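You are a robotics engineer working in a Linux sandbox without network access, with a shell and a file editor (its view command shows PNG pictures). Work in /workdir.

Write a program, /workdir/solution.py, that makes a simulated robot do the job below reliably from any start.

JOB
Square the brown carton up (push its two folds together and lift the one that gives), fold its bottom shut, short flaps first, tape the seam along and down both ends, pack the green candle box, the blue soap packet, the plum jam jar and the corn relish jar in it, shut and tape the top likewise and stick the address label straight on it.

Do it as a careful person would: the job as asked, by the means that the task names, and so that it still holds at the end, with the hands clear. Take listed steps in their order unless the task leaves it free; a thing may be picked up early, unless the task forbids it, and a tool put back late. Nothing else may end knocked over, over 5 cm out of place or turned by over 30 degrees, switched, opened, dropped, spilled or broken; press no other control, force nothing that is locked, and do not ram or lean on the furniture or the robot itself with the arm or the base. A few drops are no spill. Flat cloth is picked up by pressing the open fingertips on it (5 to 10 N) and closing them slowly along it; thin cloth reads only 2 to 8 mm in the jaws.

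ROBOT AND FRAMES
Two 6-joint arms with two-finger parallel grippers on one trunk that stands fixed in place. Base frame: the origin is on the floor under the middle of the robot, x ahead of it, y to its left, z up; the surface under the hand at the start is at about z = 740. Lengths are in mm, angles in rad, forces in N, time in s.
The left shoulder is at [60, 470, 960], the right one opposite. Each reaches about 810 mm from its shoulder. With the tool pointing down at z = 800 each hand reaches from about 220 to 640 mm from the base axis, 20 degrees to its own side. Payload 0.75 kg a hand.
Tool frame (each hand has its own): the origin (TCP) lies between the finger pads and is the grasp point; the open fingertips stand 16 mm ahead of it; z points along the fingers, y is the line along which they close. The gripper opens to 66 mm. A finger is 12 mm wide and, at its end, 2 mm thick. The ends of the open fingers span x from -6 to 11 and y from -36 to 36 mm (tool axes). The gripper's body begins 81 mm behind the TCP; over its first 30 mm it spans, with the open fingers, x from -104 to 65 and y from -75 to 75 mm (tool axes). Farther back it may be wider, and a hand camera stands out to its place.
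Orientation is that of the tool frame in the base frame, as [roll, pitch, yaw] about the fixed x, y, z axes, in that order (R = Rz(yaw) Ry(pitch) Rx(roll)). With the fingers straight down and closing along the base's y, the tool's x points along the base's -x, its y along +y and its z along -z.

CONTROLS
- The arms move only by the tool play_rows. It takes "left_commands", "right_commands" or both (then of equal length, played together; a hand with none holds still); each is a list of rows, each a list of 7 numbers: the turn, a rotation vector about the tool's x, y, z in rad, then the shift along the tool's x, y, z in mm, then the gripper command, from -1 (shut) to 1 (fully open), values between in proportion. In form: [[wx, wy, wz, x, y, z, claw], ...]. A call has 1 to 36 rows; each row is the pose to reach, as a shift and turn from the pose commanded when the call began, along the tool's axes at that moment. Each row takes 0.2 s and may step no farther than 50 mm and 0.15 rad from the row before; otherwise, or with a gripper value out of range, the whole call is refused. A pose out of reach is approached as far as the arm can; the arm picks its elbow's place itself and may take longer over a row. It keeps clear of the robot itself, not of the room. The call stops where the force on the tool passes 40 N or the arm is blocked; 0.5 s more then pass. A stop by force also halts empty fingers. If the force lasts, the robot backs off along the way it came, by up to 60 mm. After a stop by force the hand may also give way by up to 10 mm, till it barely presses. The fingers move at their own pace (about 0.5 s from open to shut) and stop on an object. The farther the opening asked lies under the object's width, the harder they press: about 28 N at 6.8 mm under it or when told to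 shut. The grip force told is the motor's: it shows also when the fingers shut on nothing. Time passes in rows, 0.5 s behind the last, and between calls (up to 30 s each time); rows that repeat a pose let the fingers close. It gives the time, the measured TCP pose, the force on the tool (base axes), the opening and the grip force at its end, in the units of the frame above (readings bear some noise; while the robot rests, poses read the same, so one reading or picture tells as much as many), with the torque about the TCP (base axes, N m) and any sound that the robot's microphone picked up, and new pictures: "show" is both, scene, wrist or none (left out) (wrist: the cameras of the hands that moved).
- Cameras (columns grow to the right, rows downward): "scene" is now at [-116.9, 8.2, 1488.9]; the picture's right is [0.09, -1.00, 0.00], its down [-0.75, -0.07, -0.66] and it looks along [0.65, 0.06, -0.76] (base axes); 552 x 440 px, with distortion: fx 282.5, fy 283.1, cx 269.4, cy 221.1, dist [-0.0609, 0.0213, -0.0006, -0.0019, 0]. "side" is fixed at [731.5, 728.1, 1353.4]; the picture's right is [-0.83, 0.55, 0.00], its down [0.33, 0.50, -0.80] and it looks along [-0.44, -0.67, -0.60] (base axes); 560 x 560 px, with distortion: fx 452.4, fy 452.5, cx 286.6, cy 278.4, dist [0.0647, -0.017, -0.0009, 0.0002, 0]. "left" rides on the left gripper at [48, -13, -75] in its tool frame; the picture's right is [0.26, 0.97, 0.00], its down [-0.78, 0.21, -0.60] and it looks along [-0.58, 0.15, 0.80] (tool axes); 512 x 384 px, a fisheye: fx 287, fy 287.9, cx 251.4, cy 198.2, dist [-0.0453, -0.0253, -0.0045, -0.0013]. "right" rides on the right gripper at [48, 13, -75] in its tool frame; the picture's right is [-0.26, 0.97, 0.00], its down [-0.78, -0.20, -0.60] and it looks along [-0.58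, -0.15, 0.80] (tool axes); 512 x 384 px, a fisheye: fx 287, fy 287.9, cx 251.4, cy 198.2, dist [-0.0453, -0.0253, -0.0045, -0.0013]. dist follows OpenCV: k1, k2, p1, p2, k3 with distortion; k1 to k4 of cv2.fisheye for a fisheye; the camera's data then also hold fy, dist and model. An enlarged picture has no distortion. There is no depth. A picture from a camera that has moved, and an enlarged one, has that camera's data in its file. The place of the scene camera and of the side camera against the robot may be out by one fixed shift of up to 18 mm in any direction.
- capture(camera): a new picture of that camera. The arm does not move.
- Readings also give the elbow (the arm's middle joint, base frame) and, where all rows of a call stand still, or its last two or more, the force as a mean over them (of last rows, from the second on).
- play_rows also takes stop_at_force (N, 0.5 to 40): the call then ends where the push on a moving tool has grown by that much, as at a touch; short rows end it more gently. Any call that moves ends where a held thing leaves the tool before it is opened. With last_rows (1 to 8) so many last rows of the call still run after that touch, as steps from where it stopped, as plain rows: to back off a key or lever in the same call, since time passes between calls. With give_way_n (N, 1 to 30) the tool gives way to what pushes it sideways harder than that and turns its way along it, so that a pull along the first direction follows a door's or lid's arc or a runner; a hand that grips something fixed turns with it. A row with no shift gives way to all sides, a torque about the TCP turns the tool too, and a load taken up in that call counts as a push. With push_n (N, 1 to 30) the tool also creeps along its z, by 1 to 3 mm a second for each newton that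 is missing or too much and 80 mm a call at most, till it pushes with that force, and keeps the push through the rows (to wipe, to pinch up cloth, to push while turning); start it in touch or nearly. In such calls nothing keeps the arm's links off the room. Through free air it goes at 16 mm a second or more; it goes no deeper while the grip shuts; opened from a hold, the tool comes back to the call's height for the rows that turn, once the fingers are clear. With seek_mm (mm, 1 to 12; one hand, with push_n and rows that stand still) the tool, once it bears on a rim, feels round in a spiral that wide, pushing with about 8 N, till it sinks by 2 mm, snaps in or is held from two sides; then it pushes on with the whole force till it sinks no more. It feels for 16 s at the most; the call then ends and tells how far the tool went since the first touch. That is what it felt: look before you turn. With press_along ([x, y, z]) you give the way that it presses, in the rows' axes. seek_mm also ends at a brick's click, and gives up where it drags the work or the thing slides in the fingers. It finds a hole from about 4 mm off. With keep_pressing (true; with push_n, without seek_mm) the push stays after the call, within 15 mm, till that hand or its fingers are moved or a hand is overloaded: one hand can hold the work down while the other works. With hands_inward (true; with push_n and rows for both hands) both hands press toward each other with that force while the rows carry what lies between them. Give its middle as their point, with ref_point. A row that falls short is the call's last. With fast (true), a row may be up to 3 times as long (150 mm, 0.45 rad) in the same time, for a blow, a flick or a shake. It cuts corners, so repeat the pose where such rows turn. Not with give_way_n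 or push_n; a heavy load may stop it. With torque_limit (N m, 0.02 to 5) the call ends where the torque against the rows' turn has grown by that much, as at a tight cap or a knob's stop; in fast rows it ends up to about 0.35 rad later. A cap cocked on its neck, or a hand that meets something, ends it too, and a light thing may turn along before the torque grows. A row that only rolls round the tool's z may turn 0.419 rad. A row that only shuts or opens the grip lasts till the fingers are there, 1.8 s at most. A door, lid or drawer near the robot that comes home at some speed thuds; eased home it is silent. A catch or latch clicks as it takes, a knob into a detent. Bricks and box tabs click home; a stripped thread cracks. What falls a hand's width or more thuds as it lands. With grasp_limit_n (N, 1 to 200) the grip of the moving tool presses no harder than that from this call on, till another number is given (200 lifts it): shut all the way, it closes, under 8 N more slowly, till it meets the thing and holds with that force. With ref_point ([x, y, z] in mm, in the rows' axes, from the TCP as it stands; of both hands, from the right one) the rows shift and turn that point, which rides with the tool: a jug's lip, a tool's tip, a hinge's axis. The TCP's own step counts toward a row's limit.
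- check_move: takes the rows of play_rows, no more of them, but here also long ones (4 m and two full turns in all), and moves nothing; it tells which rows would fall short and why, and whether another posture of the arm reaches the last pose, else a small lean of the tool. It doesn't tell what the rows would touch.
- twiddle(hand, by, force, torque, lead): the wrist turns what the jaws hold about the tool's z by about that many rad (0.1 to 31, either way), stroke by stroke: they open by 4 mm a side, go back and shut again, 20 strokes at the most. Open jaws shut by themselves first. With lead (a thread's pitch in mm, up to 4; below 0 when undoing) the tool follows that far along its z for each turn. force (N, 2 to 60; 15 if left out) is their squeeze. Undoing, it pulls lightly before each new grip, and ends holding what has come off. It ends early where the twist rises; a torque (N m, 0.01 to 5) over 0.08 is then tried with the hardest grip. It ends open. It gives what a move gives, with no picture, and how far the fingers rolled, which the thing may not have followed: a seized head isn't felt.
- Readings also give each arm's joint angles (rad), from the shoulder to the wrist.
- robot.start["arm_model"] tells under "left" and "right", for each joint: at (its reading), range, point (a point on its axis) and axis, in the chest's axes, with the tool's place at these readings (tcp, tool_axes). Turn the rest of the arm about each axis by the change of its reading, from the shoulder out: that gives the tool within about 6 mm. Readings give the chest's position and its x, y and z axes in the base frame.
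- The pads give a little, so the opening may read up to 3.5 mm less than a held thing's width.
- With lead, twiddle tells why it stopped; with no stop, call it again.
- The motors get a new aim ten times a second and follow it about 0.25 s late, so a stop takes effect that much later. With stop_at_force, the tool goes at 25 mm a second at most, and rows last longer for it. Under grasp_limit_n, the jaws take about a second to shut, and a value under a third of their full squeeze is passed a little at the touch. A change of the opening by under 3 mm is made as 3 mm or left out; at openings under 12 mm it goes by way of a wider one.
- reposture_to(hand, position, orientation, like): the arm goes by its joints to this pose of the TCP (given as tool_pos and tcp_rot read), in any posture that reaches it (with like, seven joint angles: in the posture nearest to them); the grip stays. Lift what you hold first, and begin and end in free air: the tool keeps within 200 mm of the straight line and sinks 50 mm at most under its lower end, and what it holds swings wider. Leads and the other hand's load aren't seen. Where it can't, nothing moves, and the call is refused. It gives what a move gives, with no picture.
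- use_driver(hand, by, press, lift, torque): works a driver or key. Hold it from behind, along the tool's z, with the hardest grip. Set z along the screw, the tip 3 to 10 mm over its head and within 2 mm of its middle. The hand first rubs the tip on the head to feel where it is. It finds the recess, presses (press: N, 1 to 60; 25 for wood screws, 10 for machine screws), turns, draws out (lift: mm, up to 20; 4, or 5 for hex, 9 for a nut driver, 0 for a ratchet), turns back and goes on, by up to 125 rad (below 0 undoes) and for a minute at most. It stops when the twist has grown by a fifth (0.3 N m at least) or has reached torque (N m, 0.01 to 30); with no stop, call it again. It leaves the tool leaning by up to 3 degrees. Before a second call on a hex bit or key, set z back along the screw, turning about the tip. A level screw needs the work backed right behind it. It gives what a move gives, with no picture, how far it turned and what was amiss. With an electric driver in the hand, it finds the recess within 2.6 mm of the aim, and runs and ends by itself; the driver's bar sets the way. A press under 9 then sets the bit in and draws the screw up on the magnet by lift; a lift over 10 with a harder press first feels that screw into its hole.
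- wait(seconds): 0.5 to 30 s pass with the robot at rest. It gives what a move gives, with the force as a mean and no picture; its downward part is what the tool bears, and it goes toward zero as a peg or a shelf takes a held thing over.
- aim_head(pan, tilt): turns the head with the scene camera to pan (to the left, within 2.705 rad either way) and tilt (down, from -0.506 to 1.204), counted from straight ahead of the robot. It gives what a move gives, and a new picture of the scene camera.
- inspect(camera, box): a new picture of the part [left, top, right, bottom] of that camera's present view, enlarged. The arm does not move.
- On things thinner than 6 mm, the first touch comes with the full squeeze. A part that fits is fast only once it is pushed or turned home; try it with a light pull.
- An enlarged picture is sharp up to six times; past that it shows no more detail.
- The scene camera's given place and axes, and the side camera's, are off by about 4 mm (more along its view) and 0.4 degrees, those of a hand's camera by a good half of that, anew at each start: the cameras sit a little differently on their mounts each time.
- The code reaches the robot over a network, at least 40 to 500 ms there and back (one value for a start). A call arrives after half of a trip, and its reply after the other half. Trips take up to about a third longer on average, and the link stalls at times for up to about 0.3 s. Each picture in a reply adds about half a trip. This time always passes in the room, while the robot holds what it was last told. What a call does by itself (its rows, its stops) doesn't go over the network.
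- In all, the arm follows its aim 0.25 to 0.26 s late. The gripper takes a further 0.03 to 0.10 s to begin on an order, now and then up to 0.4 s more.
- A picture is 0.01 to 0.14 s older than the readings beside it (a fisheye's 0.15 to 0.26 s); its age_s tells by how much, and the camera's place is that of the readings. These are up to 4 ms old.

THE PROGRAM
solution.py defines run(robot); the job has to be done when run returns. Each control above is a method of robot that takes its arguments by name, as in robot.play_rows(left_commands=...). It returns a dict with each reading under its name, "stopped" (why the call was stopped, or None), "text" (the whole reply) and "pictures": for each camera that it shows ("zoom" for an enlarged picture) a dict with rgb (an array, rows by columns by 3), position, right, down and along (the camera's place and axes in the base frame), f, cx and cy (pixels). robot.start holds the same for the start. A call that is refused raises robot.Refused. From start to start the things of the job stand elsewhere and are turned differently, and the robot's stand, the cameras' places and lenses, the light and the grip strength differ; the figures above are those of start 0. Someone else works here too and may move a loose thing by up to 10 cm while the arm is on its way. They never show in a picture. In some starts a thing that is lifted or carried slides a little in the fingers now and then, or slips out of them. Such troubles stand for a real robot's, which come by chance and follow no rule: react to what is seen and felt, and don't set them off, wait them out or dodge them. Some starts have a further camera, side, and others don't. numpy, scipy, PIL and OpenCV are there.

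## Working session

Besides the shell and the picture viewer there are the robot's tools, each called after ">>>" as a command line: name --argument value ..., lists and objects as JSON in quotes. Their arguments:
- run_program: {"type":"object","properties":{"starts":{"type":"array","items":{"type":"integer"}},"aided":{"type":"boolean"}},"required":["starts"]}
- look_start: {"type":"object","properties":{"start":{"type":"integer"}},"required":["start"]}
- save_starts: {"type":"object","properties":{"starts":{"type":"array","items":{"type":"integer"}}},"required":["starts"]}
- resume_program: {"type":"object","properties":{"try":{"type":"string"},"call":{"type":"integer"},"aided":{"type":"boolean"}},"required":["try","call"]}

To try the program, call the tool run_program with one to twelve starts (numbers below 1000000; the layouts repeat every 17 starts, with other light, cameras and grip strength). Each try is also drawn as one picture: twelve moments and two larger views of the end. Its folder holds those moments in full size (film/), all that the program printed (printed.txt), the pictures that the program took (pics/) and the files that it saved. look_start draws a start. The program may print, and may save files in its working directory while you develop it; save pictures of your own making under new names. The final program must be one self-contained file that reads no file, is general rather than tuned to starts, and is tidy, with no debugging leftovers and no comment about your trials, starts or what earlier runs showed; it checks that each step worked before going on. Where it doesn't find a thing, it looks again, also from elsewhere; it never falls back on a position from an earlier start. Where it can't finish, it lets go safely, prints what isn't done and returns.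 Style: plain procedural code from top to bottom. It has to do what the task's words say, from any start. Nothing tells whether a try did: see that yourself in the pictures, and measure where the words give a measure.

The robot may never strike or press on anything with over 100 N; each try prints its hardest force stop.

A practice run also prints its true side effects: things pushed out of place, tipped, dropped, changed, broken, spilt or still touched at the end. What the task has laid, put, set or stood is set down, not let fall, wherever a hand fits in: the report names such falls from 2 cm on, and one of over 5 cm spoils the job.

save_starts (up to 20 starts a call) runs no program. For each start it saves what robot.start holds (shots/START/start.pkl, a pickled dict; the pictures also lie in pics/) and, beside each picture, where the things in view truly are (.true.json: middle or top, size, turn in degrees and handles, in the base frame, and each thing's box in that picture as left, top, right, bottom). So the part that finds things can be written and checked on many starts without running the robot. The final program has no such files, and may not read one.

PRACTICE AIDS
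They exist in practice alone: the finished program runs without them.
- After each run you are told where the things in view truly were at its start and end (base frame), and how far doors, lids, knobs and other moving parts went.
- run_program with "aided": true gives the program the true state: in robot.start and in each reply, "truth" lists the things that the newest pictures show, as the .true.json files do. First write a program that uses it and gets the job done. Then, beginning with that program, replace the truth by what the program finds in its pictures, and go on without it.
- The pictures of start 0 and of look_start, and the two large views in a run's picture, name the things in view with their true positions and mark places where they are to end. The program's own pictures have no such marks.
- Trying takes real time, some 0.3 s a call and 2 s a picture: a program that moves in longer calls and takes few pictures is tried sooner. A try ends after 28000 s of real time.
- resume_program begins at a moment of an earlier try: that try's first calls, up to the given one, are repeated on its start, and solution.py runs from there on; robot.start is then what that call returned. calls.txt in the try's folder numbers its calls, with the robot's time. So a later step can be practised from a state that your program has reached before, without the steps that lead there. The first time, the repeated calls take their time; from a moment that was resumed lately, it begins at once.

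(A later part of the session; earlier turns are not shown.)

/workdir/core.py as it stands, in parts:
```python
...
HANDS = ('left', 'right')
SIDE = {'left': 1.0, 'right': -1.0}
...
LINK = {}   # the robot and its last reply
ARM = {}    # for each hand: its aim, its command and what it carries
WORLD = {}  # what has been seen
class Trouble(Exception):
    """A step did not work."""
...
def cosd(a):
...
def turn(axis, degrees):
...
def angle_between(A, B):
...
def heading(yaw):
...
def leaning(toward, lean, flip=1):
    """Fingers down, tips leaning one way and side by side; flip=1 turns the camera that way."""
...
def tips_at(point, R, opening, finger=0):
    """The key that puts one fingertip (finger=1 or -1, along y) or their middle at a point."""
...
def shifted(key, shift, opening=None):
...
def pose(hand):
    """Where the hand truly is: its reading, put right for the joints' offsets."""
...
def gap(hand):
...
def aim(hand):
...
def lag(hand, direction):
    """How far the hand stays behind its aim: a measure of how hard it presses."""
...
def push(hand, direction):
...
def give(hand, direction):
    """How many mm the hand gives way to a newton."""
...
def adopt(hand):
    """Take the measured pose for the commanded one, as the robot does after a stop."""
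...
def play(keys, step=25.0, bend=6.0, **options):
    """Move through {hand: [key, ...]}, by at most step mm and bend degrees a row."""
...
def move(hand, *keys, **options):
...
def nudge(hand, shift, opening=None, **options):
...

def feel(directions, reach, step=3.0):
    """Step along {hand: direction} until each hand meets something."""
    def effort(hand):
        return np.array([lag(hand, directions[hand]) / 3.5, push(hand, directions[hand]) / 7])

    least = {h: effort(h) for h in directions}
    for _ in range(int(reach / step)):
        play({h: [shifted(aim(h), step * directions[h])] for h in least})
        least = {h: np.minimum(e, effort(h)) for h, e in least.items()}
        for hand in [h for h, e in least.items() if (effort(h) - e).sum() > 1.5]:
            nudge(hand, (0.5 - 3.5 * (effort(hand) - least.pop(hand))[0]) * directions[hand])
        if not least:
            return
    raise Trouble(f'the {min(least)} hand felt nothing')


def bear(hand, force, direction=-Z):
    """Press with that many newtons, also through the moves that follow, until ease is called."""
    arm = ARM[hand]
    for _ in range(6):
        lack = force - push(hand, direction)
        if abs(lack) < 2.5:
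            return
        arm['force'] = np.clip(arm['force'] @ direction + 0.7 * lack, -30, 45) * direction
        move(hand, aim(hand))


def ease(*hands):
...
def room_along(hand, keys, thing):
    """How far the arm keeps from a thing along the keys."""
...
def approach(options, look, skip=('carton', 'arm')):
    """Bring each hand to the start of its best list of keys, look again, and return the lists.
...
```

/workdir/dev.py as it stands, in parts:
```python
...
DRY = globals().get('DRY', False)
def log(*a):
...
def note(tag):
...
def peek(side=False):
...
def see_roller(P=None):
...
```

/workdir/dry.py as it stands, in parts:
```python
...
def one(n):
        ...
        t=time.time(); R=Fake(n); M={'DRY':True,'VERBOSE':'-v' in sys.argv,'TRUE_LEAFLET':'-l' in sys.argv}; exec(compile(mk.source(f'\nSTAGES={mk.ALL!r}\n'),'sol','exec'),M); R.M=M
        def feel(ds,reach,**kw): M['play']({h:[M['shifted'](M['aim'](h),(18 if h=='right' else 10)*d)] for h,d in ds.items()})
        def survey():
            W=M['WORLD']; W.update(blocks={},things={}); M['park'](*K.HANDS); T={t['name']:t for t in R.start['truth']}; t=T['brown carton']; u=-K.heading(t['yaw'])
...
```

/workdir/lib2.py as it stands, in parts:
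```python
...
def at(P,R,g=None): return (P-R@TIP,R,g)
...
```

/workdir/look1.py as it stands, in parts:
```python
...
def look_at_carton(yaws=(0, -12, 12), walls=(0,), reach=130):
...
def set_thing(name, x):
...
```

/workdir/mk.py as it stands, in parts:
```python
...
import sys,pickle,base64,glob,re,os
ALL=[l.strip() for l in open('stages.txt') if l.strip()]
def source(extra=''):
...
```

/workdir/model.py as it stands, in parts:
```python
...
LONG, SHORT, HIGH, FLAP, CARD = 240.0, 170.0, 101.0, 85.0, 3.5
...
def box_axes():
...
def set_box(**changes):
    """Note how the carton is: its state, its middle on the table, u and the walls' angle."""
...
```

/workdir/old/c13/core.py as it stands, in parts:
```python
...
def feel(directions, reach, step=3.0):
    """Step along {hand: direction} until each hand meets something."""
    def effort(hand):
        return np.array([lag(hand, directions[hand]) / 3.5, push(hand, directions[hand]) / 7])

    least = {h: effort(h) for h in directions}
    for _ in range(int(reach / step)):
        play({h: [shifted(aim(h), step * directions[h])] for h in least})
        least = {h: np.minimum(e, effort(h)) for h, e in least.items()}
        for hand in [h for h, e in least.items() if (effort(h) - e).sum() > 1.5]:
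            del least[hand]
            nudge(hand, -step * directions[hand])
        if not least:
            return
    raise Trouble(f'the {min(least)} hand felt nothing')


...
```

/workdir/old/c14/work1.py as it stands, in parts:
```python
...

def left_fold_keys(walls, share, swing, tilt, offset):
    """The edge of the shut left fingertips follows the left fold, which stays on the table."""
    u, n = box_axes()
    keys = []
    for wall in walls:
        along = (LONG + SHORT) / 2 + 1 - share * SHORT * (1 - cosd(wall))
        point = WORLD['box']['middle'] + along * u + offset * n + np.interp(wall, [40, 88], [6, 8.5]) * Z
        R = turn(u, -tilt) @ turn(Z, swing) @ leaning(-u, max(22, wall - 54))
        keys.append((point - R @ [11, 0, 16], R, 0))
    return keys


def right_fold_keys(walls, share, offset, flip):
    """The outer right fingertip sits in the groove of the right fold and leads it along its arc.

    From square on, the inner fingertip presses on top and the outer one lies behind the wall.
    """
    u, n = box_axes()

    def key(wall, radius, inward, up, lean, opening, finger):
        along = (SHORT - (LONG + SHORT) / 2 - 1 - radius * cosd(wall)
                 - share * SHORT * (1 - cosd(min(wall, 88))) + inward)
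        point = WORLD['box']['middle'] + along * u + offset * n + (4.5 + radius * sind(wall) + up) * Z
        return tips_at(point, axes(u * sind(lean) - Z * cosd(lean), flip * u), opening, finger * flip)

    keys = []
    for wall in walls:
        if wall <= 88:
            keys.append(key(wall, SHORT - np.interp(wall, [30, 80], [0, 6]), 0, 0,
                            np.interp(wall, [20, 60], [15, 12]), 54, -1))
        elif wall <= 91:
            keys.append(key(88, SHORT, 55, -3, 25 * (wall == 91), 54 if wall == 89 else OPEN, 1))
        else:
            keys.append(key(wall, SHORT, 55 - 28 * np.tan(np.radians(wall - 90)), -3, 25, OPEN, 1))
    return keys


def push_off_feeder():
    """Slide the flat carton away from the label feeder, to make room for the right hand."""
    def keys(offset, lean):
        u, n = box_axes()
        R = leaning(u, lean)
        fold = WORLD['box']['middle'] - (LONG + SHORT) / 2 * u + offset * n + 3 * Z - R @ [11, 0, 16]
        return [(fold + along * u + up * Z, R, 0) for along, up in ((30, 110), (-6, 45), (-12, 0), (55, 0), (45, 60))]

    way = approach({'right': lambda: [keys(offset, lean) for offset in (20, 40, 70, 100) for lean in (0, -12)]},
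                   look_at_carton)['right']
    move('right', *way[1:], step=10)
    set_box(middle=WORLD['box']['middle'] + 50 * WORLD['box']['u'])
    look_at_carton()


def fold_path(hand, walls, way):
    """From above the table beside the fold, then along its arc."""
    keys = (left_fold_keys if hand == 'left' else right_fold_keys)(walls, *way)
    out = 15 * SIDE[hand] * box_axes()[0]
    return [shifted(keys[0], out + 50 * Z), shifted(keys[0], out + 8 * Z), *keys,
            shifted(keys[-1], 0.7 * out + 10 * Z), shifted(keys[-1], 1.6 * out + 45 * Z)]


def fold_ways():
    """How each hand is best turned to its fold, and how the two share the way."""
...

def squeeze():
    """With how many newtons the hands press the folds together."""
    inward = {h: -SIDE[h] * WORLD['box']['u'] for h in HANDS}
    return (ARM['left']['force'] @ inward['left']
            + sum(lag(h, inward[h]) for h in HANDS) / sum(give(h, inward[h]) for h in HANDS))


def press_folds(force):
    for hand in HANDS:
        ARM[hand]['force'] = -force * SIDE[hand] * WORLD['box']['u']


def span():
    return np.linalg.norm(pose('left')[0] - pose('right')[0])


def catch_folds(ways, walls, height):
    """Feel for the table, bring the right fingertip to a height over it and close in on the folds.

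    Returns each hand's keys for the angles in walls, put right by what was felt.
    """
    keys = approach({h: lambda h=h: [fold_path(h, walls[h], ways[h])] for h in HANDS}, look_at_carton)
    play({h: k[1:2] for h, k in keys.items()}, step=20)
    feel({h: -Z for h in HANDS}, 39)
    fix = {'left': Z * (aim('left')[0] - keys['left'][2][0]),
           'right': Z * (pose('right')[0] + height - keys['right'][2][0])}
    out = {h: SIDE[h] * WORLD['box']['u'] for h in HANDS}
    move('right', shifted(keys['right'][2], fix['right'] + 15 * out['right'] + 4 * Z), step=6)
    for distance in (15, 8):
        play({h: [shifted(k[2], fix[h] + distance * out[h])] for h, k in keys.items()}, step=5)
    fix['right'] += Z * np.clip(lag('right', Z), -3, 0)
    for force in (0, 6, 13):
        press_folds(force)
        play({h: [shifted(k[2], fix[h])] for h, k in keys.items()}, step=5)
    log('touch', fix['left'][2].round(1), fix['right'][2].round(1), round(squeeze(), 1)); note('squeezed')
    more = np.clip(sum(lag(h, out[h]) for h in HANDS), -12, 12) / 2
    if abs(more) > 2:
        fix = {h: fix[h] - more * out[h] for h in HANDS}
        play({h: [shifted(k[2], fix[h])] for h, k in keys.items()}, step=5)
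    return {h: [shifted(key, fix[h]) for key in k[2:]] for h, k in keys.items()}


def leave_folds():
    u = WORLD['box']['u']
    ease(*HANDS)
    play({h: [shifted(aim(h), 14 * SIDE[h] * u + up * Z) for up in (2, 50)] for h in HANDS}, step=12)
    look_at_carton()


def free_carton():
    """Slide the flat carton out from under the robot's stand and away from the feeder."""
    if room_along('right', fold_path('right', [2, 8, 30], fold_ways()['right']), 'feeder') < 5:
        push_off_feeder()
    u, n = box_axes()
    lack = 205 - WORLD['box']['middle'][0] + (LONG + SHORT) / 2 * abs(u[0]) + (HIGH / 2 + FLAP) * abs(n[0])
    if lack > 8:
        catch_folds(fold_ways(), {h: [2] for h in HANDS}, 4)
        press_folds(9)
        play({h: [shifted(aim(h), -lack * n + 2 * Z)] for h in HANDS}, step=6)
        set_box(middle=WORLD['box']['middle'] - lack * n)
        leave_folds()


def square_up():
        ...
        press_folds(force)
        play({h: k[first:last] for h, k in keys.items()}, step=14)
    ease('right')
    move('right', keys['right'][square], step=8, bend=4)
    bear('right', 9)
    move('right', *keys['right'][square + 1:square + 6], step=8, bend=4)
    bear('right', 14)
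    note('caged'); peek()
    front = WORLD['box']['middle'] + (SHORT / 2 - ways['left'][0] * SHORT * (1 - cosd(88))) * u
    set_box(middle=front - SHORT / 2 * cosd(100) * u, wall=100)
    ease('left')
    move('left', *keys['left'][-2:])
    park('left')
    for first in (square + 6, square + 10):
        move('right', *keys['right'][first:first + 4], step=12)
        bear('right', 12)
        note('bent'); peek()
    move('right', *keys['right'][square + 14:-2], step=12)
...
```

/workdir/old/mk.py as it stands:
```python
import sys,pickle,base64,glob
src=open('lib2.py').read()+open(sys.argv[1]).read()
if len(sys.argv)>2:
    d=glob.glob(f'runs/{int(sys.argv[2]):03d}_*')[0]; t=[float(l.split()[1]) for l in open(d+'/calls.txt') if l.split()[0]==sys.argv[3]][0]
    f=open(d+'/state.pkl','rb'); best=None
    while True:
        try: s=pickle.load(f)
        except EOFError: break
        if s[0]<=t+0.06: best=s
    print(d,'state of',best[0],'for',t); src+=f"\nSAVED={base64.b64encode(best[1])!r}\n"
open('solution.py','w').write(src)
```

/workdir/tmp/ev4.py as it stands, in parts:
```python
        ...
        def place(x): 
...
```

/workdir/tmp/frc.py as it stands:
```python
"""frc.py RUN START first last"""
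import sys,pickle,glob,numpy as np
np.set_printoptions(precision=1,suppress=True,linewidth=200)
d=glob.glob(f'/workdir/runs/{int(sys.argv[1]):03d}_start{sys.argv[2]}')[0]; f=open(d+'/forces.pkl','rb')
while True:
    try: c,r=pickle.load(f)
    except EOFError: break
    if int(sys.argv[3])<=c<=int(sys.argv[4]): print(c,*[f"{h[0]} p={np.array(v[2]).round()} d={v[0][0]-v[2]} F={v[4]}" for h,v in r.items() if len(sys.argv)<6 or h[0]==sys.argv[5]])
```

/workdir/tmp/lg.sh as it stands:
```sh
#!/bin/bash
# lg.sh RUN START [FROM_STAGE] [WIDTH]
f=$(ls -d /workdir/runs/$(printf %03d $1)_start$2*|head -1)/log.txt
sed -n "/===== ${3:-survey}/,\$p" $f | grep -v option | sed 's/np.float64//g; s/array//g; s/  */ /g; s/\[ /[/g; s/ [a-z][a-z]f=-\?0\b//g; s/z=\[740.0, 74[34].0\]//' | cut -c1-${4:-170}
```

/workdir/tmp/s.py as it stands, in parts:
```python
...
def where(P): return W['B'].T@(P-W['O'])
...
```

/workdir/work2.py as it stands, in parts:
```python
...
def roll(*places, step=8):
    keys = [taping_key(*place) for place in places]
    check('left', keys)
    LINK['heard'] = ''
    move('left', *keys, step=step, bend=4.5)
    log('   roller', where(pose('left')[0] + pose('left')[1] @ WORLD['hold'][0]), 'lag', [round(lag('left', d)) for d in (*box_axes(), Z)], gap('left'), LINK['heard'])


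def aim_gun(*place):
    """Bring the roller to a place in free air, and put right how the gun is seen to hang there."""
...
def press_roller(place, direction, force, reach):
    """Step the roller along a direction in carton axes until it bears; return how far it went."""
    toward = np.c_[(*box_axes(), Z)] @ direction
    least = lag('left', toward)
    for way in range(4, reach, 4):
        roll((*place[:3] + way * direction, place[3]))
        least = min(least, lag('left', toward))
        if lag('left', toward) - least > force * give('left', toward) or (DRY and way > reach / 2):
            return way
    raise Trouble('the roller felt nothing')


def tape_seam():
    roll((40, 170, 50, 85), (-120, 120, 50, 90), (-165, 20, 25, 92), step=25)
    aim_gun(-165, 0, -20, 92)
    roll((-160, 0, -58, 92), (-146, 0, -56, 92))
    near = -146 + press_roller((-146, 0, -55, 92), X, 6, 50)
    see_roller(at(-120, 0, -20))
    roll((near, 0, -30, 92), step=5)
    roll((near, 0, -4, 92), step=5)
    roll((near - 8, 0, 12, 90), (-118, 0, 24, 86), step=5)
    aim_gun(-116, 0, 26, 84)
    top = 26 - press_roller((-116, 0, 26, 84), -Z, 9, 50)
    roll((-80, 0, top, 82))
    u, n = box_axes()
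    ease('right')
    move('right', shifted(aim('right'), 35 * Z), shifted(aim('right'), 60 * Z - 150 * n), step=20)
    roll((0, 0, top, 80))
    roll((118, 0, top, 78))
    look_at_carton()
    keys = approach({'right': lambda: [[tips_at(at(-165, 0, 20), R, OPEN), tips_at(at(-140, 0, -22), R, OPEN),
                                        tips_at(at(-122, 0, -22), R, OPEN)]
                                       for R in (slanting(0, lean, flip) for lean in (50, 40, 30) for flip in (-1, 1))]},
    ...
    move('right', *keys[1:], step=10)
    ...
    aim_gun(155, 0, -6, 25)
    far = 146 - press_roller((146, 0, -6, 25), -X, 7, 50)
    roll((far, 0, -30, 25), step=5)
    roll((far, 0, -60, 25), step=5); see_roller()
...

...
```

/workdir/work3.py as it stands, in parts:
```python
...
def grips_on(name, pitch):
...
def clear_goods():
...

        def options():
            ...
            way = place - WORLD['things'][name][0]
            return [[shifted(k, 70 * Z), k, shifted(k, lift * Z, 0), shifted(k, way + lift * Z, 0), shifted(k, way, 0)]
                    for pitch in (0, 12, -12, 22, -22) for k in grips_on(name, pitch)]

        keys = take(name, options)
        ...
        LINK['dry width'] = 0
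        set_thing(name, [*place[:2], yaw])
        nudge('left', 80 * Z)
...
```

View /workdir/tmp/m.png

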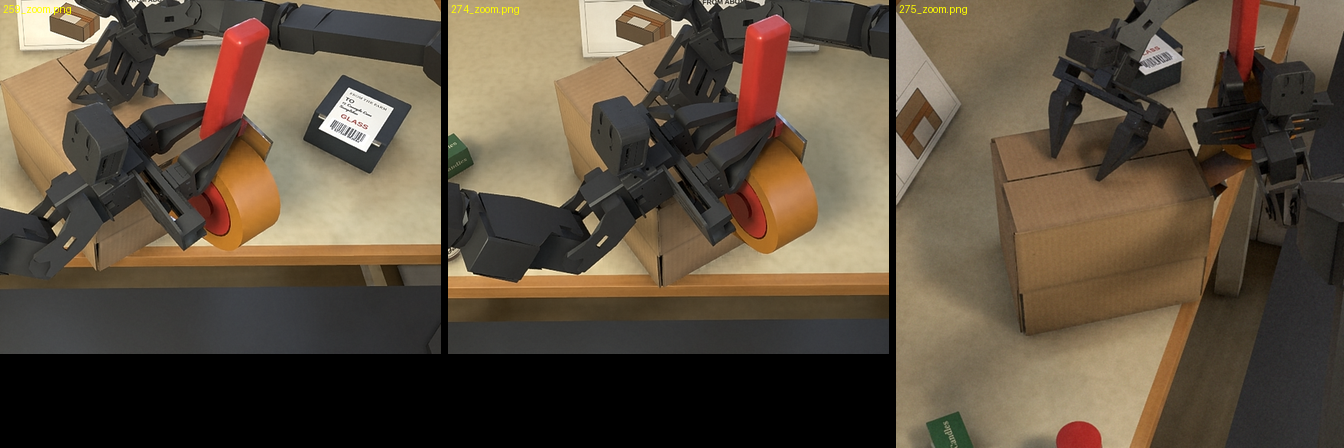

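```bash
cd /workdir && export OMP_NUM_THREADS=1
python3 - <<'E'
s=open('core.py').read()
s=s.replace('''def feel(directions, reach, step=3.0):''','''def rest(hand):
    """Aim at where the hand is, so that the joints' friction holds it there."""
    command = ARM[hand]['command']
    adopt(hand)
    ARM[hand].update(command=command, slack=np.zeros(6))
    move(hand, aim(hand))


def feel(directions, reach, step=3.0):''')
s=s.replace('''    """Step along {hand: direction} until each hand meets something."""''','''    """Step along {hand: direction} until each hand meets something; say whether they did."""''')
s=s.replace('''            nudge(hand, (0.5 - 3.5 * (effort(hand) - least.pop(hand))[0]) * directions[hand])
        if not least:
            return
    raise Trouble(f'the {min(least)} hand felt nothing')
''','''            del least[hand]
            rest(hand)
        if not least:
            break
    return not least
''')
open('core.py','w').write(s)

s=open('work1.py').read()
a=s.index('def left_fold_keys('); b=s.index('def right_fold_keys(')
s=s[:a]+'''def yielded(wall, share):
    """How far the left fold has come toward the right one; it waits till the carton is half open."""
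    return share * SHORT * np.interp(wall, [48, 88], [0, 1])


def left_fold_keys(walls, share, swing, tilt, offset):
    """The edge of the shut left fingertips is at the left fold, which stays on the table."""
    u, n = box_axes()
    keys = []
    for wall in walls:
        along = (LONG + SHORT) / 2 + 1 - yielded(wall, share)
        point = WORLD['box']['middle'] + along * u + offset * n + np.interp(wall, [40, 52, 88], [5, 8.5, 11]) * Z
        R = turn(u, -tilt) @ turn(Z, swing) @ leaning(-u, max(19, wall - 56))
        keys.append((point - R @ [11, 0, 16], R, 0))
    return keys


'''+s[b:]
s=s.replace('''        along = (SHORT - (LONG + SHORT) / 2 - 1 - radius * cosd(wall)
                 - share * SHORT * (1 - cosd(min(wall, 88))) + inward)
''','''        along = (SHORT - LONG) / 2 - 1 - radius * cosd(wall) - yielded(wall, share) + inward
''')
a=s.index('def push_off_feeder('); b=s.index('def fold_path(')
s=s[:a]+s[b:]
s=s.replace("    out = 15 * SIDE[hand] * box_axes()[0]\n","    out = 12 * SIDE[hand] * box_axes()[0]\n").replace("shifted(keys[-1], 0.7 * out + 10 * Z), shifted(keys[-1], 1.6 * out + 45 * Z)","shifted(keys[-1], out + 10 * Z), shifted(keys[-1], 2 * out + 45 * Z)")
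a=s.index('def squeeze('); b=s.index("    ease('right')\n    move('right', keys['right'][square]")
s=s[:a]+'''def press_folds(force):
    for hand in HANDS:
        ARM[hand]['force'] = -force * SIDE[hand] * WORLD['box']['u']


def span():
    return np.linalg.norm(pose('left')[0] - pose('right')[0])


def leave_folds():
    u = WORLD['box']['u']
    ease(*HANDS)
    play({h: [shifted(aim(h), 14 * SIDE[h] * u + up * Z) for up in (4, 50)] for h in HANDS}, step=12)
    look_at_carton()


def free_carton():
    """Two fingertips slide the flat carton out from under the robot's stand and away from the feeder."""
    def options():
        keys = [tips_at(WORLD['box']['middle'] - a * u + 10 * Z, leaning(heading(yaw), 0, flip), 50)
                for a in (70, 110, 30) for yaw in (50, 90, 10) for flip in (-1, 1)]
        return [[shifted(k, 50 * Z), shifted(k, 9 * Z), k, shifted(k, way), shifted(k, way + 50 * Z)] for k in keys]

    for _ in range(4):
        u, n = box_axes()
        ahead = 205 - WORLD['box']['middle'][0] + (LONG + SHORT) / 2 * abs(u[0]) + (HIGH / 2 + FLAP) * abs(n[0])
        aside = 12 - room_along('right', fold_path('right', [2, 8, 30], fold_ways()['right']), 'feeder')
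        if max(ahead, aside) < 10:
            return
        way = max(ahead, 0) * X + 1.5 * max(aside, 0) * u
        log('   option: drag', way)
        keys = approach({'right': options}, look_at_carton)['right']
        move('right', keys[1], step=20)
        feel({'right': -Z}, 30)
        bear('right', 11)
        nudge('right', way, step=7)
        note('dragged')
        ease('right')
        move('right', keys[-1])
        set_box(middle=WORLD['box']['middle'] + way)
        look_at_carton()


def lift_fold(ways, walls, height):
    """The left fingertips stand on the table; the right one pushes the carton against them and lifts.

    If the carton opens, this returns each hand's keys for the angles in walls, put right by what was felt.
    """
    keys = approach({h: lambda h=h: [fold_path(h, walls[h], ways[h])] for h in HANDS}, look_at_carton)
    u = WORLD['box']['u']
    play({h: k[1:2] for h, k in keys.items()}, step=20)
    if not feel({h: -Z for h in HANDS}, 39):
        raise Trouble('the hands do not feel the table')
    level = pose('right')[0][2] + height
    log('touch', *[(pose(h)[0] - keys[h][2][0])[2].round(1) for h in HANDS])
    for along in (0, 7, 7):
        nudge('right', along * u + np.clip(level - pose('right')[0][2], -2, 2 if along else height) * Z, step=5)
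    if not feel({'right': u}, 36):
        return None
    for force in (10, 20):
        press_folds(force)
        play({h: [aim(h)] for h in HANDS})
    note(f"squeezed at {pose('right')[0][2] - level + height:.1f}")
    keys = {h: [shifted(key, aim(h)[0] - k[2][0]) for key in k[2:]] for h, k in keys.items()}
    before = span()
    move('right', *keys['right'][1:3], step=8)
    press_folds(13)
    play({'left': [aim('left')], 'right': keys['right'][3:7]}, step=12)
    note(f'lifted {span() - before:.1f}'); peek()
    if -26 < span() - before < -6 and lag('left', Z) > -5 and (push('right', u) > 4 or DRY):
        return keys
    ease(*HANDS)
    play({'left': [aim('left')], 'right': keys['right'][5::-1]}, step=12)
    return None


def square_up():
    """Push the folds together and lift the right one; bend the walls past square to set them."""
    rise = [2, *range(8, 89, 4)]
    walls = {'left': rise, 'right': [*rise, 89, 90, 90, 91, *range(92, 129, 4), *range(124, 99, -4)]}
    for height in (5, 8, 10, 6.5, 11.5, 3.5):
        ways = fold_ways()
        keys = lift_fold(ways, walls, height)
        if keys:
            break
        leave_folds()
    else:
        raise Trouble('no fold gives')
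    square, u = len(rise), WORLD['box']['u']
    for force, first, last in ((10, 7, 12), (6, 12, 17), (3, 17, square)):
        press_folds(force)
        play({h: k[first:last] for h, k in keys.items()}, step=14)
        note('arc')
'''+s[b:]
s=s.replace("    front = WORLD['box']['middle'] + (SHORT / 2 - ways['left'][0] * SHORT * (1 - cosd(88))) * u\n","    front = WORLD['box']['middle'] + (SHORT / 2 + 12 - yielded(88, ways['left'][0])) * u\n")
open('work1.py','w').write(s)

s=open('work2.py').read()
s=s.replace("""    near = -146 + press_roller((-146, 0, -55, 92), X, 6, 50)
""","""    bear('right', 21)
    near = -146 + press_roller((-146, 0, -55, 92), X, 5, 50)
    note('near wall')
""")
s=s.replace("'lag', [round(lag('left', d)) for d in (*box_axes(), Z)], gap('left'), LINK['heard'])","'lag', [round(lag('left', d)) for d in (*box_axes(), Z)], 'F', [round(push('left', d)) for d in (*box_axes(), Z)], round(gap('left')), LINK['heard'][-40:])")
s=s.replace("where(pose('left')[0] + pose('left')[1] @ WORLD['hold'][0]), 'lag'","where(pose('left')[0] + pose('left')[1] @ WORLD['hold'][0]).round(), 'lag'")
s=s.replace("    least = lag('left', toward)\n    for way","    least = lag('left', toward); log('give', round(give('left', toward), 2))\n    for way")
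open('work2.py','w').write(s)
s=open('dry.py').read()
s=s.replace("for h,d in ds.items()})\n","for h,d in ds.items()}); return True\n").replace("(18 if h=='right' else 10)*d","(18 if h=='right' and len(ds)>1 else 10)*d")
open('dry.py','w').write(s)
s=open('stages.txt').read().replace('free_carton\n','free_carton\nclear_goods()\n'); open('stages.txt','w').write(s)
s=open('work3.py').read()
s=s.replace("""            return [[shifted(k, 70 * Z), k, shifted(k, lift * Z, 0), shifted(k, way + lift * Z, 0), shifted(k, way, 0)]
                    for pitch in (0, 12, -12, 22, -22) for k in grips_on(name, pitch)]
""","""            return [[shifted(k, 70 * Z), k, shifted(k, lift * Z, 0), (k[0] + way + lift * Z, turn(Z, swing) @ k[1], 0),
                     (k[0] + way, turn(Z, swing) @ k[1], 0)]
                    for swing in (0, 50) for pitch in (0, 12, -12) for k in grips_on(name, pitch)]
""").replace("set_thing(name, [*place[:2], yaw])","set_thing(name, [*place[:2], yaw + angle_between(keys[1][1], keys[-1][1])])")
open('work3.py','w').write(s)
E
python3 dry.py 2>&1 | grep -v "option (\|slide" | sed 's/stick_label:l(arm=-1.)//' | cut -c1-200
```

```text
--- 0: 302 calls 726.8 s, cpu 10 
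   option: drag [20.4  0.   0. ]
--- 1: 306 calls 747.0 s, cpu 10 
--- 2: 314 calls 780.2 s, cpu 10 
--- 3: 315 calls 777.6 s, cpu 13 
--- 4: 313 calls 768.6 s, cpu 10 
   option: drag [23.5  6.7  0. ]
--- 5: 305 calls 742.6 s, cpu 10 
   option: drag [25.5  0.   0. ]
--- 6: 322 calls 792.8 s, cpu 10 stick_label:r(stand=-18) 
   option: drag [49.5  0.   0. ]
--- 7: 299 calls 734.8 s, cpu 9 
--- 8: 315 calls 773.8 s, cpu 9 
--- 9: 319 calls 772.8 s, cpu 10 
--- 10: 325 calls 762.2 s, cpu 8 clear_goods:r(feeder=-17) 
   option: drag [ 2.1 40.9  0. ]
TROUBLE in stick_label the left hand cannot reach [450. -31. 939.] ['stick_label:1914', 'move:286', 'play:256', 'commands_for:240']
--- 11: 320 calls 769.0 s, cpu 9 clear_goods:r(feeder=-17) stick_label:r(stand=-28) 
   option: drag [30.9 36.4  0. ]
   option: drag [ 2.8 20.5  0. ]
--- 12: 305 calls 738.6 s, cpu 8 
--- 13: 305 calls 731.2 s, cpu 8 
--- 14: 313 calls 765.6 s, cpu 11 pack_all:l8(jam=-1) 
   option: drag [14.5  0.   0. ]
--- 15: 320 calls 772.2 s, cpu 10 stick_label:r(stand=-30) 
   option: drag [21.9  0.   0. ]
--- 16: 297 calls 719.4 s, cpu 9 turn_over:r(table=-21,feeder=-7) 
```

```bash
cd /workdir && python3 mk.py survey stick_label
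```

```text
(no output)
```

>>> run_program --starts '[0,1]' --aided true

```text
start 0: the program ran to its end; ended at 484 s after 325 calls; force stops 0; side effects: farm carton back bottom is still touched; farm carton front bottom is still touched; farm tape gun is still touched; picture: runs/083_start0/film.png
truly, at the start (base frame, mm): brown carton middle [330.0, 102.0, 742.0], turned -85.0 degrees; green candle box middle [404.0, 404.0, 760.0], turned -83.0 degrees; brown carton inside top [286.0, 98.0, 828.0], turned -85.0 degrees; blue soap packet middle [418.0, 279.0, 755.0], turned 7.0 degrees; plum jam jar middle [293.0, 464.0, 773.0], turned -162.0 degrees; corn relish jar middle [319.0, 370.0, 773.0], turned -106.0 degrees; address label middle [419.0, -360.0, 815.0], turned -74.0 degrees; brown carton back bottom flap middle [252.0, -75.0, 752.0], turned to 0.0 degrees (shut 90.0, open 0.0); brown carton back wall middle [345.0, -67.0, 752.0], turned to 178.0 degrees (shut 90.0, open 0.0); brown carton front bottom flap middle [237.0, 94.0, 742.0], turned to 0.0 degrees (shut 90.0, open 0.0); brown carton left bottom flap middle [237.0, 129.0, 749.0], turned to 0.0 degrees (shut 90.0, open 0.0); brown carton left wall middle [327.0, 137.0, 749.0], turned to 2.0 degrees (shut 90.0, open 0.0); brown carton back top flap middle [439.0, -58.0, 752.0], turned to 0.0 degrees (shut 90.0, open 0.0); brown carton front top flap middle [423.0, 111.0, 742.0], turned to 0.0 degrees (shut 90.0, open 0.0); brown carton left top flap middle [416.0, 146.0, 749.0], turned to 0.0 degrees (shut 90.0, open 0.0); red tape gun middle [596.0, 426.0, 769.0], turned -77.0 degrees
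truly, at the end (base frame, mm): brown carton middle [312.0, 80.0, 876.0], turned -145.0 degrees; green candle box middle [404.0, 404.0, 760.0], turned -83.0 degrees; brown carton inside top [361.0, 8.0, 921.0], turned -145.0 degrees; blue soap packet middle [488.0, 298.0, 755.0], turned -8.0 degrees; plum jam jar middle [293.0, 464.0, 773.0], turned -162.0 degrees; corn relish jar middle [319.0, 370.0, 773.0], turned -106.0 degrees; address label middle [419.0, -360.0, 815.0], turned -74.0 degrees; brown carton left bottom flap middle [423.0, 52.0, 923.0], turned to 90.0 degrees (shut 90.0, open 0.0); brown carton back bottom flap middle [381.0, -31.0, 927.0], turned to 90.3 degrees (shut 90.0, open 0.0); brown carton front bottom flap middle [337.0, 44.0, 927.0], turned to 90.3 degrees (shut 90.0, open 0.0); red tape gun middle [213.0, -86.0, 1021.0], turned -134.0 degrees; brown carton left wall middle [459.0, 75.0, 876.0], turned to 87.7 degrees (shut 90.0, open 0.0); brown carton back wall middle [405.0, -67.0, 876.0], turned to 92.3 degrees (shut 90.0, open 0.0); brown carton left top flap middle [459.0, 75.0, 787.0], turned to 0.1 degrees (shut 90.0, open 0.0); brown carton right wall middle [258.0, -63.0, 876.0], turned to 87.7 degrees (shut 90.0, open 0.0); brown carton back top flap middle [405.0, -67.0, 783.0], turned to 0.4 degrees (shut 90.0, open 0.0)
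truly, parts that move: brown carton back bottom flap turns from 90 (shut) to 0 (open) degrees: 0 at the start, -11.8 to 90.3 on the way, 90.3 at the end; brown carton back wall turns from 90 (shut) to 0 (open) degrees: 178 at the start, 45 to 178 on the way, 92.3 at the end; brown carton front bottom flap turns from 90 (shut) to 0 (open) degrees: 0 at the start, -1.5 to 90.3 on the way, 90.3 at the end; brown carton left bottom flap turns from 90 (shut) to 0 (open) degrees: 0 at the start, 0 to 171.7 on the way, 90 at the end; brown carton left wall turns from 90 (shut) to 0 (open) degrees: 2 at the start, 2 to 135 on the way, 87.7 at the end; brown carton back top flap turns from 90 (shut) to 0 (open) degrees: 0 at the start, -1 to 1.8 on the way, 0.4 at the end; brown carton front top flap turns from 90 (shut) to 0 (open) degrees: 0 at the start, 0 to 3.6 on the way, 2.4 at the end; brown carton left top flap turns from 90 (shut) to 0 (open) degrees: 0 at the start, 0 to 0.1 on the way, 0.1 at the end
TROUBLE in tape_seam the roller felt nothing ['tape_seam:1586', 'press_roller:1578']

start 1: the program ran to its end; ended at 490 s after 282 calls; force stops 0; side effects: farm carton back bottom is still touched; farm carton front bottom is still touched; farm tape gun is still touched; picture: runs/083_start1/film.png
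truly, at the start (base frame, mm): brown carton middle [415.0, 105.0, 742.0], turned -90.0 degrees; green candle box middle [333.0, 484.0, 760.0], turned -99.0 degrees; brown carton inside top [370.0, 105.0, 828.0], turned -90.0 degrees; blue soap packet middle [410.0, 298.0, 755.0], turned -4.0 degrees; plum jam jar middle [335.0, 375.0, 773.0], turned 77.0 degrees; corn relish jar middle [324.0, 295.0, 773.0], turned -175.0 degrees; address label middle [495.0, -300.0, 815.0], turned -90.0 degrees; brown carton back bottom flap middle [321.0, -65.0, 752.0], turned to 0.0 degrees (shut 90.0, open 0.0); brown carton back wall middle [415.0, -65.0, 752.0], turned to 178.0 degrees (shut 90.0, open 0.0); brown carton front bottom flap middle [321.0, 105.0, 742.0], turned to 0.0 degrees (shut 90.0, open 0.0); brown carton left bottom flap middle [325.0, 140.0, 749.0], turned to 0.0 degrees (shut 90.0, open 0.0); brown carton back top flap middle [509.0, -65.0, 752.0], turned to 0.0 degrees (shut 90.0, open 0.0); brown carton left wall middle [415.0, 140.0, 749.0], turned to 2.0 degrees (shut 90.0, open 0.0); brown carton front top flap middle [509.0, 105.0, 742.0], turned to 0.0 degrees (shut 90.0, open 0.0); brown carton left top flap middle [505.0, 140.0, 749.0], turned to 0.0 degrees (shut 90.0, open 0.0); red tape gun middle [550.0, 406.0, 769.0], turned -82.0 degrees
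truly, at the end (base frame, mm): brown carton middle [317.0, 84.0, 876.0], turned -148.0 degrees; green candle box middle [333.0, 484.0, 760.0], turned -99.0 degrees; brown carton inside top [363.0, 11.0, 921.0], turned -148.0 degrees; blue soap packet middle [420.0, 329.0, 755.0], turned -4.0 degrees; plum jam jar middle [335.0, 375.0, 773.0], turned 77.0 degrees; corn relish jar middle [324.0, 295.0, 773.0], turned -175.0 degrees; address label middle [495.0, -300.0, 815.0], turned -90.0 degrees; brown carton left bottom flap middle [428.0, 53.0, 922.0], turned to 91.9 degrees (shut 90.0, open 0.0); brown carton back bottom flap middle [385.0, -27.0, 927.0], turned to 90.4 degrees (shut 90.0, open 0.0); brown carton front bottom flap middle [340.0, 48.0, 927.0], turned to 90.4 degrees (shut 90.0, open 0.0); red tape gun middle [218.0, -80.0, 1023.0], turned -138.0 degrees; brown carton left wall middle [465.0, 75.0, 876.0], turned to 89.1 degrees (shut 90.0, open 0.0); brown carton back wall middle [408.0, -64.0, 876.0], turned to 90.9 degrees (shut 90.0, open 0.0); brown carton right bottom flap middle [296.0, -33.0, 921.0], turned to 92.5 degrees (shut 90.0, open 0.0); brown carton right wall middle [260.0, -55.0, 876.0], turned to 89.1 degrees (shut 90.0, open 0.0); brown carton left top flap middle [465.0, 75.0, 787.0], turned to 0.8 degrees (shut 90.0, open 0.0)
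truly, parts that move: brown carton back bottom flap turns from 90 (shut) to 0 (open) degrees: 0 at the start, -10.6 to 90.4 on the way, 90.4 at the end; brown carton back wall turns from 90 (shut) to 0 (open) degrees: 178 at the start, 45 to 178 on the way, 90.9 at the end; brown carton front bottom flap turns from 90 (shut) to 0 (open) degrees: 0 at the start, -1.2 to 90.4 on the way, 90.4 at the end; brown carton left bottom flap turns from 90 (shut) to 0 (open) degrees: 0 at the start, 0 to 171.7 on the way, 91.9 at the end; brown carton back top flap turns from 90 (shut) to 0 (open) degrees: 0 at the start, 0 to 2 on the way, -0 at the end; brown carton left wall turns from 90 (shut) to 0 (open) degrees: 2 at the start, 2 to 135 on the way, 89.1 at the end; brown carton front top flap turns from 90 (shut) to 0 (open) degrees: 0 at the start, 0 to 1.5 on the way, 0.7 at the end; brown carton left top flap turns from 90 (shut) to 0 (open) degrees: 0 at the start, 0 to 1 on the way, 0.8 at the end
TROUBLE in tape_seam the roller felt nothing ['tape_seam:1586', 'press_roller:1578']
```

```bash
cd /workdir; for s in 0 1; do tmp/lg.sh 83 $s free_carton 130 | sed -n '1,/caged/p' | grep -v '^.[0-9 .]*. look\|saw\|====' ; tmp/lg.sh 83 $s tape_seam | tail -n +4 | awk 'NR%2==1 || /true|give/'; done
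```

```text
[65 119.9] dragged l: e=[-1.7 1.7 0.5] F=[4. 1. 2.] gap=66 r: e=[-7.2 2.2 -0.5] F=[-7. -6. 9.] gap=50
[84 136.3] dragged l: e=[-1.8 1.7 0.5] F=[3. -0. 1.] gap=66 r: e=[-6. 2.1 -0.4] F=[-6. -6. 9.] gap=50
[105 154.6] dragged l: e=[-1.8 1.7 0.4] F=[4. 2. 2.] gap=66 r: e=[-4.1 3.2 -0.1] F=[-6. -6. 6.] gap=50
[123 176.2] touch -1.8 -10.9
[137 188.8] squeezed at 5.4 l: e=[1. 0. 0.5] F=[-5. 21. 3.] gap=0 r: e=[-0.7 0.9 -0.1] F=[0. -20. 2.] gap=57
[139 191.9] lifted 2.3 l: e=[1.9 2.5 0.3] F=[-3. 19. -2.] gap=0 r: e=[7.8 -8.7 1.6] F=[2. -21. -0.] gap=58
[140 191.9] true [360. 48.] yaw 99 wall 2 tilt=11 z=740 
[161 214.8] touch -0.2 -10.3
[173 225.7] squeezed at 7.9 l: e=[0.3 -1.3 0. ] F=[-7. 24. 3.] gap=0 r: e=[1.5 0.6 0.2] F=[3. -20. 5.] gap=58
[175 228.9] lifted -10.0 l: e=[0.2 -1.3 -0.1] F=[-3. 14. -1.] gap=0 r: e=[2.9 4. 10.4] F=[3. -12. 2.] gap=56
[176 228.9] true [356. 70.] yaw 99 wall 32 
[177 230.7] arc l: e=[1. -2.3 -1.7] F=[1. 8. -6.] gap=0 r: e=[2.6 3.4 10.4] F=[-2. -12. 6.] gap=55
[178 232.5] arc l: e=[0.3 -3.3 0.1] F=[-4. 6. 1.] gap=0 r: e=[-0.5 4.4 10.2] F=[3. 3. 1.] gap=55
[179 234.1] arc l: e=[-2.3 -1. -1.9] F=[-2. 5. 1.] gap=0 r: e=[2. 1.9 7.9] F=[4. 4. 2.] gap=55
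[183 240.3] caged l: e=[-2.6 -1.4 -3.4] F=[-3. 7. -1.] gap=0 r: e=[5.2 -2.6 8.8] F=[-1. -5. 14.] gap=66
[305 468.3] roller [-147. 3. -56.] lag [2, -2, 0] F [3, 4, 7] 22 
[311 473.4] give 2.54
[312 474.3] roller [-143. 2. -55.] lag [2, -2, 0] F [3, 5, 7] 22 
[314 476.0] roller [-135. 1. -56.] lag [2, -1, 1] F [4, 5, 7] 22 
[316 477.7] roller [-135. 2. -56.] lag [7, -2, 0] F [5, 4, 7] 22 
[318 479.4] roller [-132. 2. -55.] lag [9, -3, -1] F [7, 5, 7] 22 
[320 481.0] roller [-126. 1. -55.] lag [10, -3, -1] F [7, 5, 6] 22 
[321 481.9] roller [-122. 1. -56.] lag [10, -2, 0] F [7, 4, 6] 22 heard: rip
[323 483.6] roller [-114. 1. -56.] lag [10, -2, 0] F [8, 5, 7] 23 
[323 483.6] END
[324 483.6] true [359. 7.] yaw 35 wall 88 bbf=90 fbf=90 lbf=90 rbf=92
[325 483.6] true [359. 7.] yaw 35 wall 88 bbf=90 fbf=90 ftf=2 lbf=90
[74 150.4] touch 0.3 -9.5
[86 163.3] squeezed at 3.5 l: e=[-0. 0.4 -0.1] F=[-1. 20. -2.] gap=0 r: e=[-0.3 1.9 0.5] F=[-3. -23. -0.] gap=58
[88 166.7] lifted 1.1 l: e=[2.4 4.1 -0.3] F=[1. 19. -4.] gap=0 r: e=[5.9 -7.1 -1.3] F=[-2. -21. -0.] gap=58
[89 166.7] true [421. 41.] yaw 90 wall 2 tilt=10 z=740 
[109 188.9] touch 0.3 -9.1
[122 202.7] squeezed at 5.7 l: e=[0.7 1.2 0. ] F=[2. 21. -1.] gap=0 r: e=[0. 1.3 0.2] F=[-2. -24. 2.] gap=58
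[124 206.1] lifted -10.3 l: e=[0.8 1.2 0.1] F=[-1. 17. -2.] gap=0 r: e=[4.3 3.1 9.1] F=[-2. -16. 3.] gap=56
[125 206.1] true [426. 68.] yaw 90 wall 32 
[126 208.3] arc l: e=[1.7 0.8 -0.5] F=[1. 8. -5.] gap=0 r: e=[2. 4.3 11.4] F=[-4. -12. 5.] gap=55
[127 210.1] arc l: e=[1.2 -1.7 0.7] F=[-4. 6. 0.] gap=0 r: e=[-0.5 7.7 12.4] F=[5. 2. 3.] gap=54
[128 211.9] arc l: e=[1.4 1.2 -0.1] F=[-2. 4. 1.] gap=0 r: e=[2.1 5.1 9.3] F=[5. 4. 1.] gap=54
[131 217.8] caged l: e=[4.4 3.3 0.1] F=[-3. 11. 1.] gap=0 r: e=[4.5 -3.8 9.2] F=[-8. -12. 12.] gap=66
[261 468.7] held [2. -1. 1. -0. 2. 0.] m 0.60 roller [-165. -3. -19.] err c [4. -2. -8.] h [3. -2. -9.]
[268 477.2] give 2.56
[270 479.2] roller [-139. -0. -55.] lag [2, 1, 0] F [4, 5, 8] 22 
[272 481.2] roller [-134. -0. -56.] lag [3, 1, 0] F [2, 5, 6] 22 
[274 483.1] roller [-132. -1. -55.] lag [6, 1, 0] F [6, 5, 8] 22 
[276 485.2] roller [-126. -1. -55.] lag [7, 0, -1] F [6, 4, 6] 22 
[278 487.1] roller [-120. -1. -54.] lag [8, 0, -2] F [6, 5, 7] 22 
[280 489.1] roller [-114. -2. -54.] lag [9, 0, -2] F [5, 4, 7] 23 
[280 489.1] END
[281 489.1] true [362. 10.] yaw 32 wall 89 bbf=90 fbf=90 lbf=92 rbf=92
[282 489.1] true [362. 10.] yaw 32 wall 89 bbf=90 fbf=90 lbf=92 rbf=92
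```

```bash
cd /workdir && tmp/lg.sh 83 0 free_carton 130 | sed -n '1,/clear_goods/p' | grep look; python3 tmp/frc.py 83 1 262 268 r; python3 - <<'E'
s=open('work2.py').read()
a=s.index("    roll((-160, 0, -58, 92), (-146"); b=s.index("    aim_gun(-116, 0, 26, 84)")
s=s[:a]+'''    bear('right', 21)
    roll((-160, 0, -62, 92), (-140, 0, -62, 92))
    roll((-117, 0, -62, 92), step=4)
    for c in (-47, -32, -17, -4):
        roll((-117, 0, c, 92), step=4)
    roll((-124, 0, 12, 90), (-118, 0, 24, 86), step=5)
    see_roller(at(-120, 0, -20))
    look_at_carton()
'''+s[b:]
s=s.replace("(-116, 0, 26, 84), -Z, 9, 50)","(-116, 0, 26, 84), -Z, 7, 60)")
s=s.replace("    far = 146 - press_roller((146, 0, -6, 25), -X, 7, 50)\n","    far = 120\n    roll((far, 0, -6, 25), step=5)\n")
open('work2.py','w').write(s)
s=open('work1.py').read()
s=s.replace("for height in (5, 8, 10, 6.5, 11.5, 3.5):","for height in (9, 10.5, 7.5, 12, 6, 9):")
open('work1.py','w').write(s)
E
python3 mk.py tape_seam stick_label 83 1
```

```text
[50 106.2] look [339. 18.] yaw 95 wall 2 m 0.94 err [2. 1. 0. 0.] 
[67 121.2] look [352. 21.] yaw 97 wall 2 m 0.95 err [2. 0. -0. 0.] 
[69 122.6] look [352. 21.] yaw 97 wall 2 m 0.95 err [2. 0. -0. 0.] 
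[86 137.5] look [358. 23.] yaw 98 wall 2 m 0.95 err [3. 0. 0. 0.] 
[88 139.0] look [357. 23.] yaw 98 wall 2 m 0.94 err [3. -0. 0. 0.] 
[107 155.8] look [361. 25.] yaw 99 wall 2 m 0.96 err [3. 1. 1. 0.] 
262 r p=[407.  26. 943.] d=[-6.  -0.7 -5.9] F=[3.6, 2.5, 5.1]
263 r p=[403.  25. 941.] d=[ -7.2  -5.1 -26.7] F=[3.3, 3.5, 11.8]
264 r p=[403.  25. 941.] d=[ -7.   -5.  -26.7] F=[3.7, 3.8, 13.9]
265 r p=[403.  25. 941.] d=[ -7.   -5.  -26.7] F=[3.5, 3.0, 12.9]
266 r p=[403.  25. 941.] d=[ -7.   -5.  -26.7] F=[3.4, 3.4, 13.0]
267 r p=[403.  25. 941.] d=[ -7.   -5.  -26.7] F=[4.2, 3.6, 13.1]
268 r p=[403.  25. 941.] d=[ -7.   -5.  -26.7] F=[3.1, 2.6, 12.9]
resume 083_start1 call 254 [254 457.8] ===== tape_seam
```

```bash
cd /workdir && python3 - <<'E'
s=open('core.py').read()
s=s.replace('''    arm = ARM[hand]
    for _ in range(6):
        lack = force - push(hand, direction)''','''    for _ in range(6):
        lack = force - push(hand, direction)''').replace("arm['force'] = np.clip(arm['force'] @ direction + 0.7 * lack, -30, 45) * direction","ARM[hand]['force'] = np.clip(ARM[hand]['force'] @ direction + 0.8 * lack, -20, force + 12) * direction")
open('core.py','w').write(s)
s=open('work1.py').read()
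s=s.replace("way = max(ahead, 0) * X + 1.5 * max(aside, 0) * u","way = (ahead > 0) * (ahead + 10) * X + (aside > 0) * (aside + 20) * u")
open('work1.py','w').write(s)
E
grep -n "bear(" work*.py | cut -c1-80; python3 mk.py tape_seam stick_label 83 1
```

```text
work1.py:104:        bear('right', 11)
work1.py:165:    bear('right', 9)
work1.py:167:    bear('right', 14)
work1.py:176:        bear('right', 12)
work1.py:221:    bear('left', 8)
work1.py:382:    bear('right', 9)
work2.py:133:    bear('right', 21)
work4.py:74:    bear('left', 7); see_label('held')
work4.py:81:        bear('left', 8)
resume 083_start1 call 254 [254 457.8] ===== tape_seam
```

>>> resume_program --try "083_start1" --call 254 --aided true

```text
start 1: the program ran to its end; ended at 1166 s after 369 calls; force stops 0; side effects: none; picture: runs/084_start1/film.png
truly, at the start (base frame, mm): brown carton middle [415.0, 105.0, 742.0], turned -90.0 degrees; green candle box middle [333.0, 484.0, 760.0], turned -99.0 degrees; brown carton inside top [370.0, 105.0, 828.0], turned -90.0 degrees; blue soap packet middle [410.0, 298.0, 755.0], turned -4.0 degrees; plum jam jar middle [335.0, 375.0, 773.0], turned 77.0 degrees; corn relish jar middle [324.0, 295.0, 773.0], turned -175.0 degrees; address label middle [495.0, -300.0, 815.0], turned -90.0 degrees; brown carton back bottom flap middle [321.0, -65.0, 752.0], turned to 0.0 degrees (shut 90.0, open 0.0); brown carton back wall middle [415.0, -65.0, 752.0], turned to 178.0 degrees (shut 90.0, open 0.0); brown carton front bottom flap middle [321.0, 105.0, 742.0], turned to 0.0 degrees (shut 90.0, open 0.0); brown carton left bottom flap middle [325.0, 140.0, 749.0], turned to 0.0 degrees (shut 90.0, open 0.0); brown carton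 back top flap middle [509.0, -65.0, 752.0], turned to 0.0 degrees (shut 90.0, open 0.0); brown carton left wall middle [415.0, 140.0, 749.0], turned to 2.0 degrees (shut 90.0, open 0.0); brown carton front top flap middle [509.0, 105.0, 742.0], turned to 0.0 degrees (shut 90.0, open 0.0); brown carton left top flap middle [505.0, 140.0, 749.0], turned to 0.0 degrees (shut 90.0, open 0.0); red tape gun middle [550.0, 406.0, 769.0], turned -82.0 degrees
truly, at the end (base frame, mm): brown carton middle [311.0, 74.0, 792.0], turned 39.0 degrees; green candle box middle [430.0, -23.0, 767.0], turned 40.0 degrees; brown carton inside top [366.0, 6.0, 748.0], turned 39.0 degrees; blue soap packet middle [428.0, -14.0, 802.0], turned 41.0 degrees; plum jam jar middle [405.0, 62.0, 781.0], turned 26.0 degrees; corn relish jar middle [353.0, 20.0, 777.0], turned -136.0 degrees; address label middle [395.0, -28.0, 845.0], turned -50.0 degrees; red tape gun middle [550.0, 411.0, 769.0], turned -83.0 degrees; label feeder middle [521.0, -300.0, 777.0], turned -90.0 degrees
truly, parts that move: brown carton back bottom flap turns from 90 (shut) to 0 (open) degrees: 0 at the start, -10.6 to 90.4 on the way, 90 at the end; brown carton back wall turns from 90 (shut) to 0 (open) degrees: 178 at the start, 45 to 178 on the way, 91.1 at the end; brown carton front bottom flap turns from 90 (shut) to 0 (open) degrees: 0 at the start, -1.2 to 90.5 on the way, 90 at the end; brown carton left bottom flap turns from 90 (shut) to 0 (open) degrees: 0 at the start, 0 to 171.7 on the way, 89.7 at the end; brown carton back top flap turns from 90 (shut) to 0 (open) degrees: 0 at the start, -80 to 90.2 on the way, 89.9 at the end; brown carton left wall turns from 90 (shut) to 0 (open) degrees: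 2 at the start, 2 to 135 on the way, 88.9 at the end; brown carton front top flap turns from 90 (shut) to 0 (open) degrees: 0 at the start, -89.7 to 90.3 on the way, 89.8 at the end; brown carton left top flap turns from 90 (shut) to 0 (open) degrees: 0 at the start, 0 to 159.4 on the way, 89.7 at the end
done 1164.2
```

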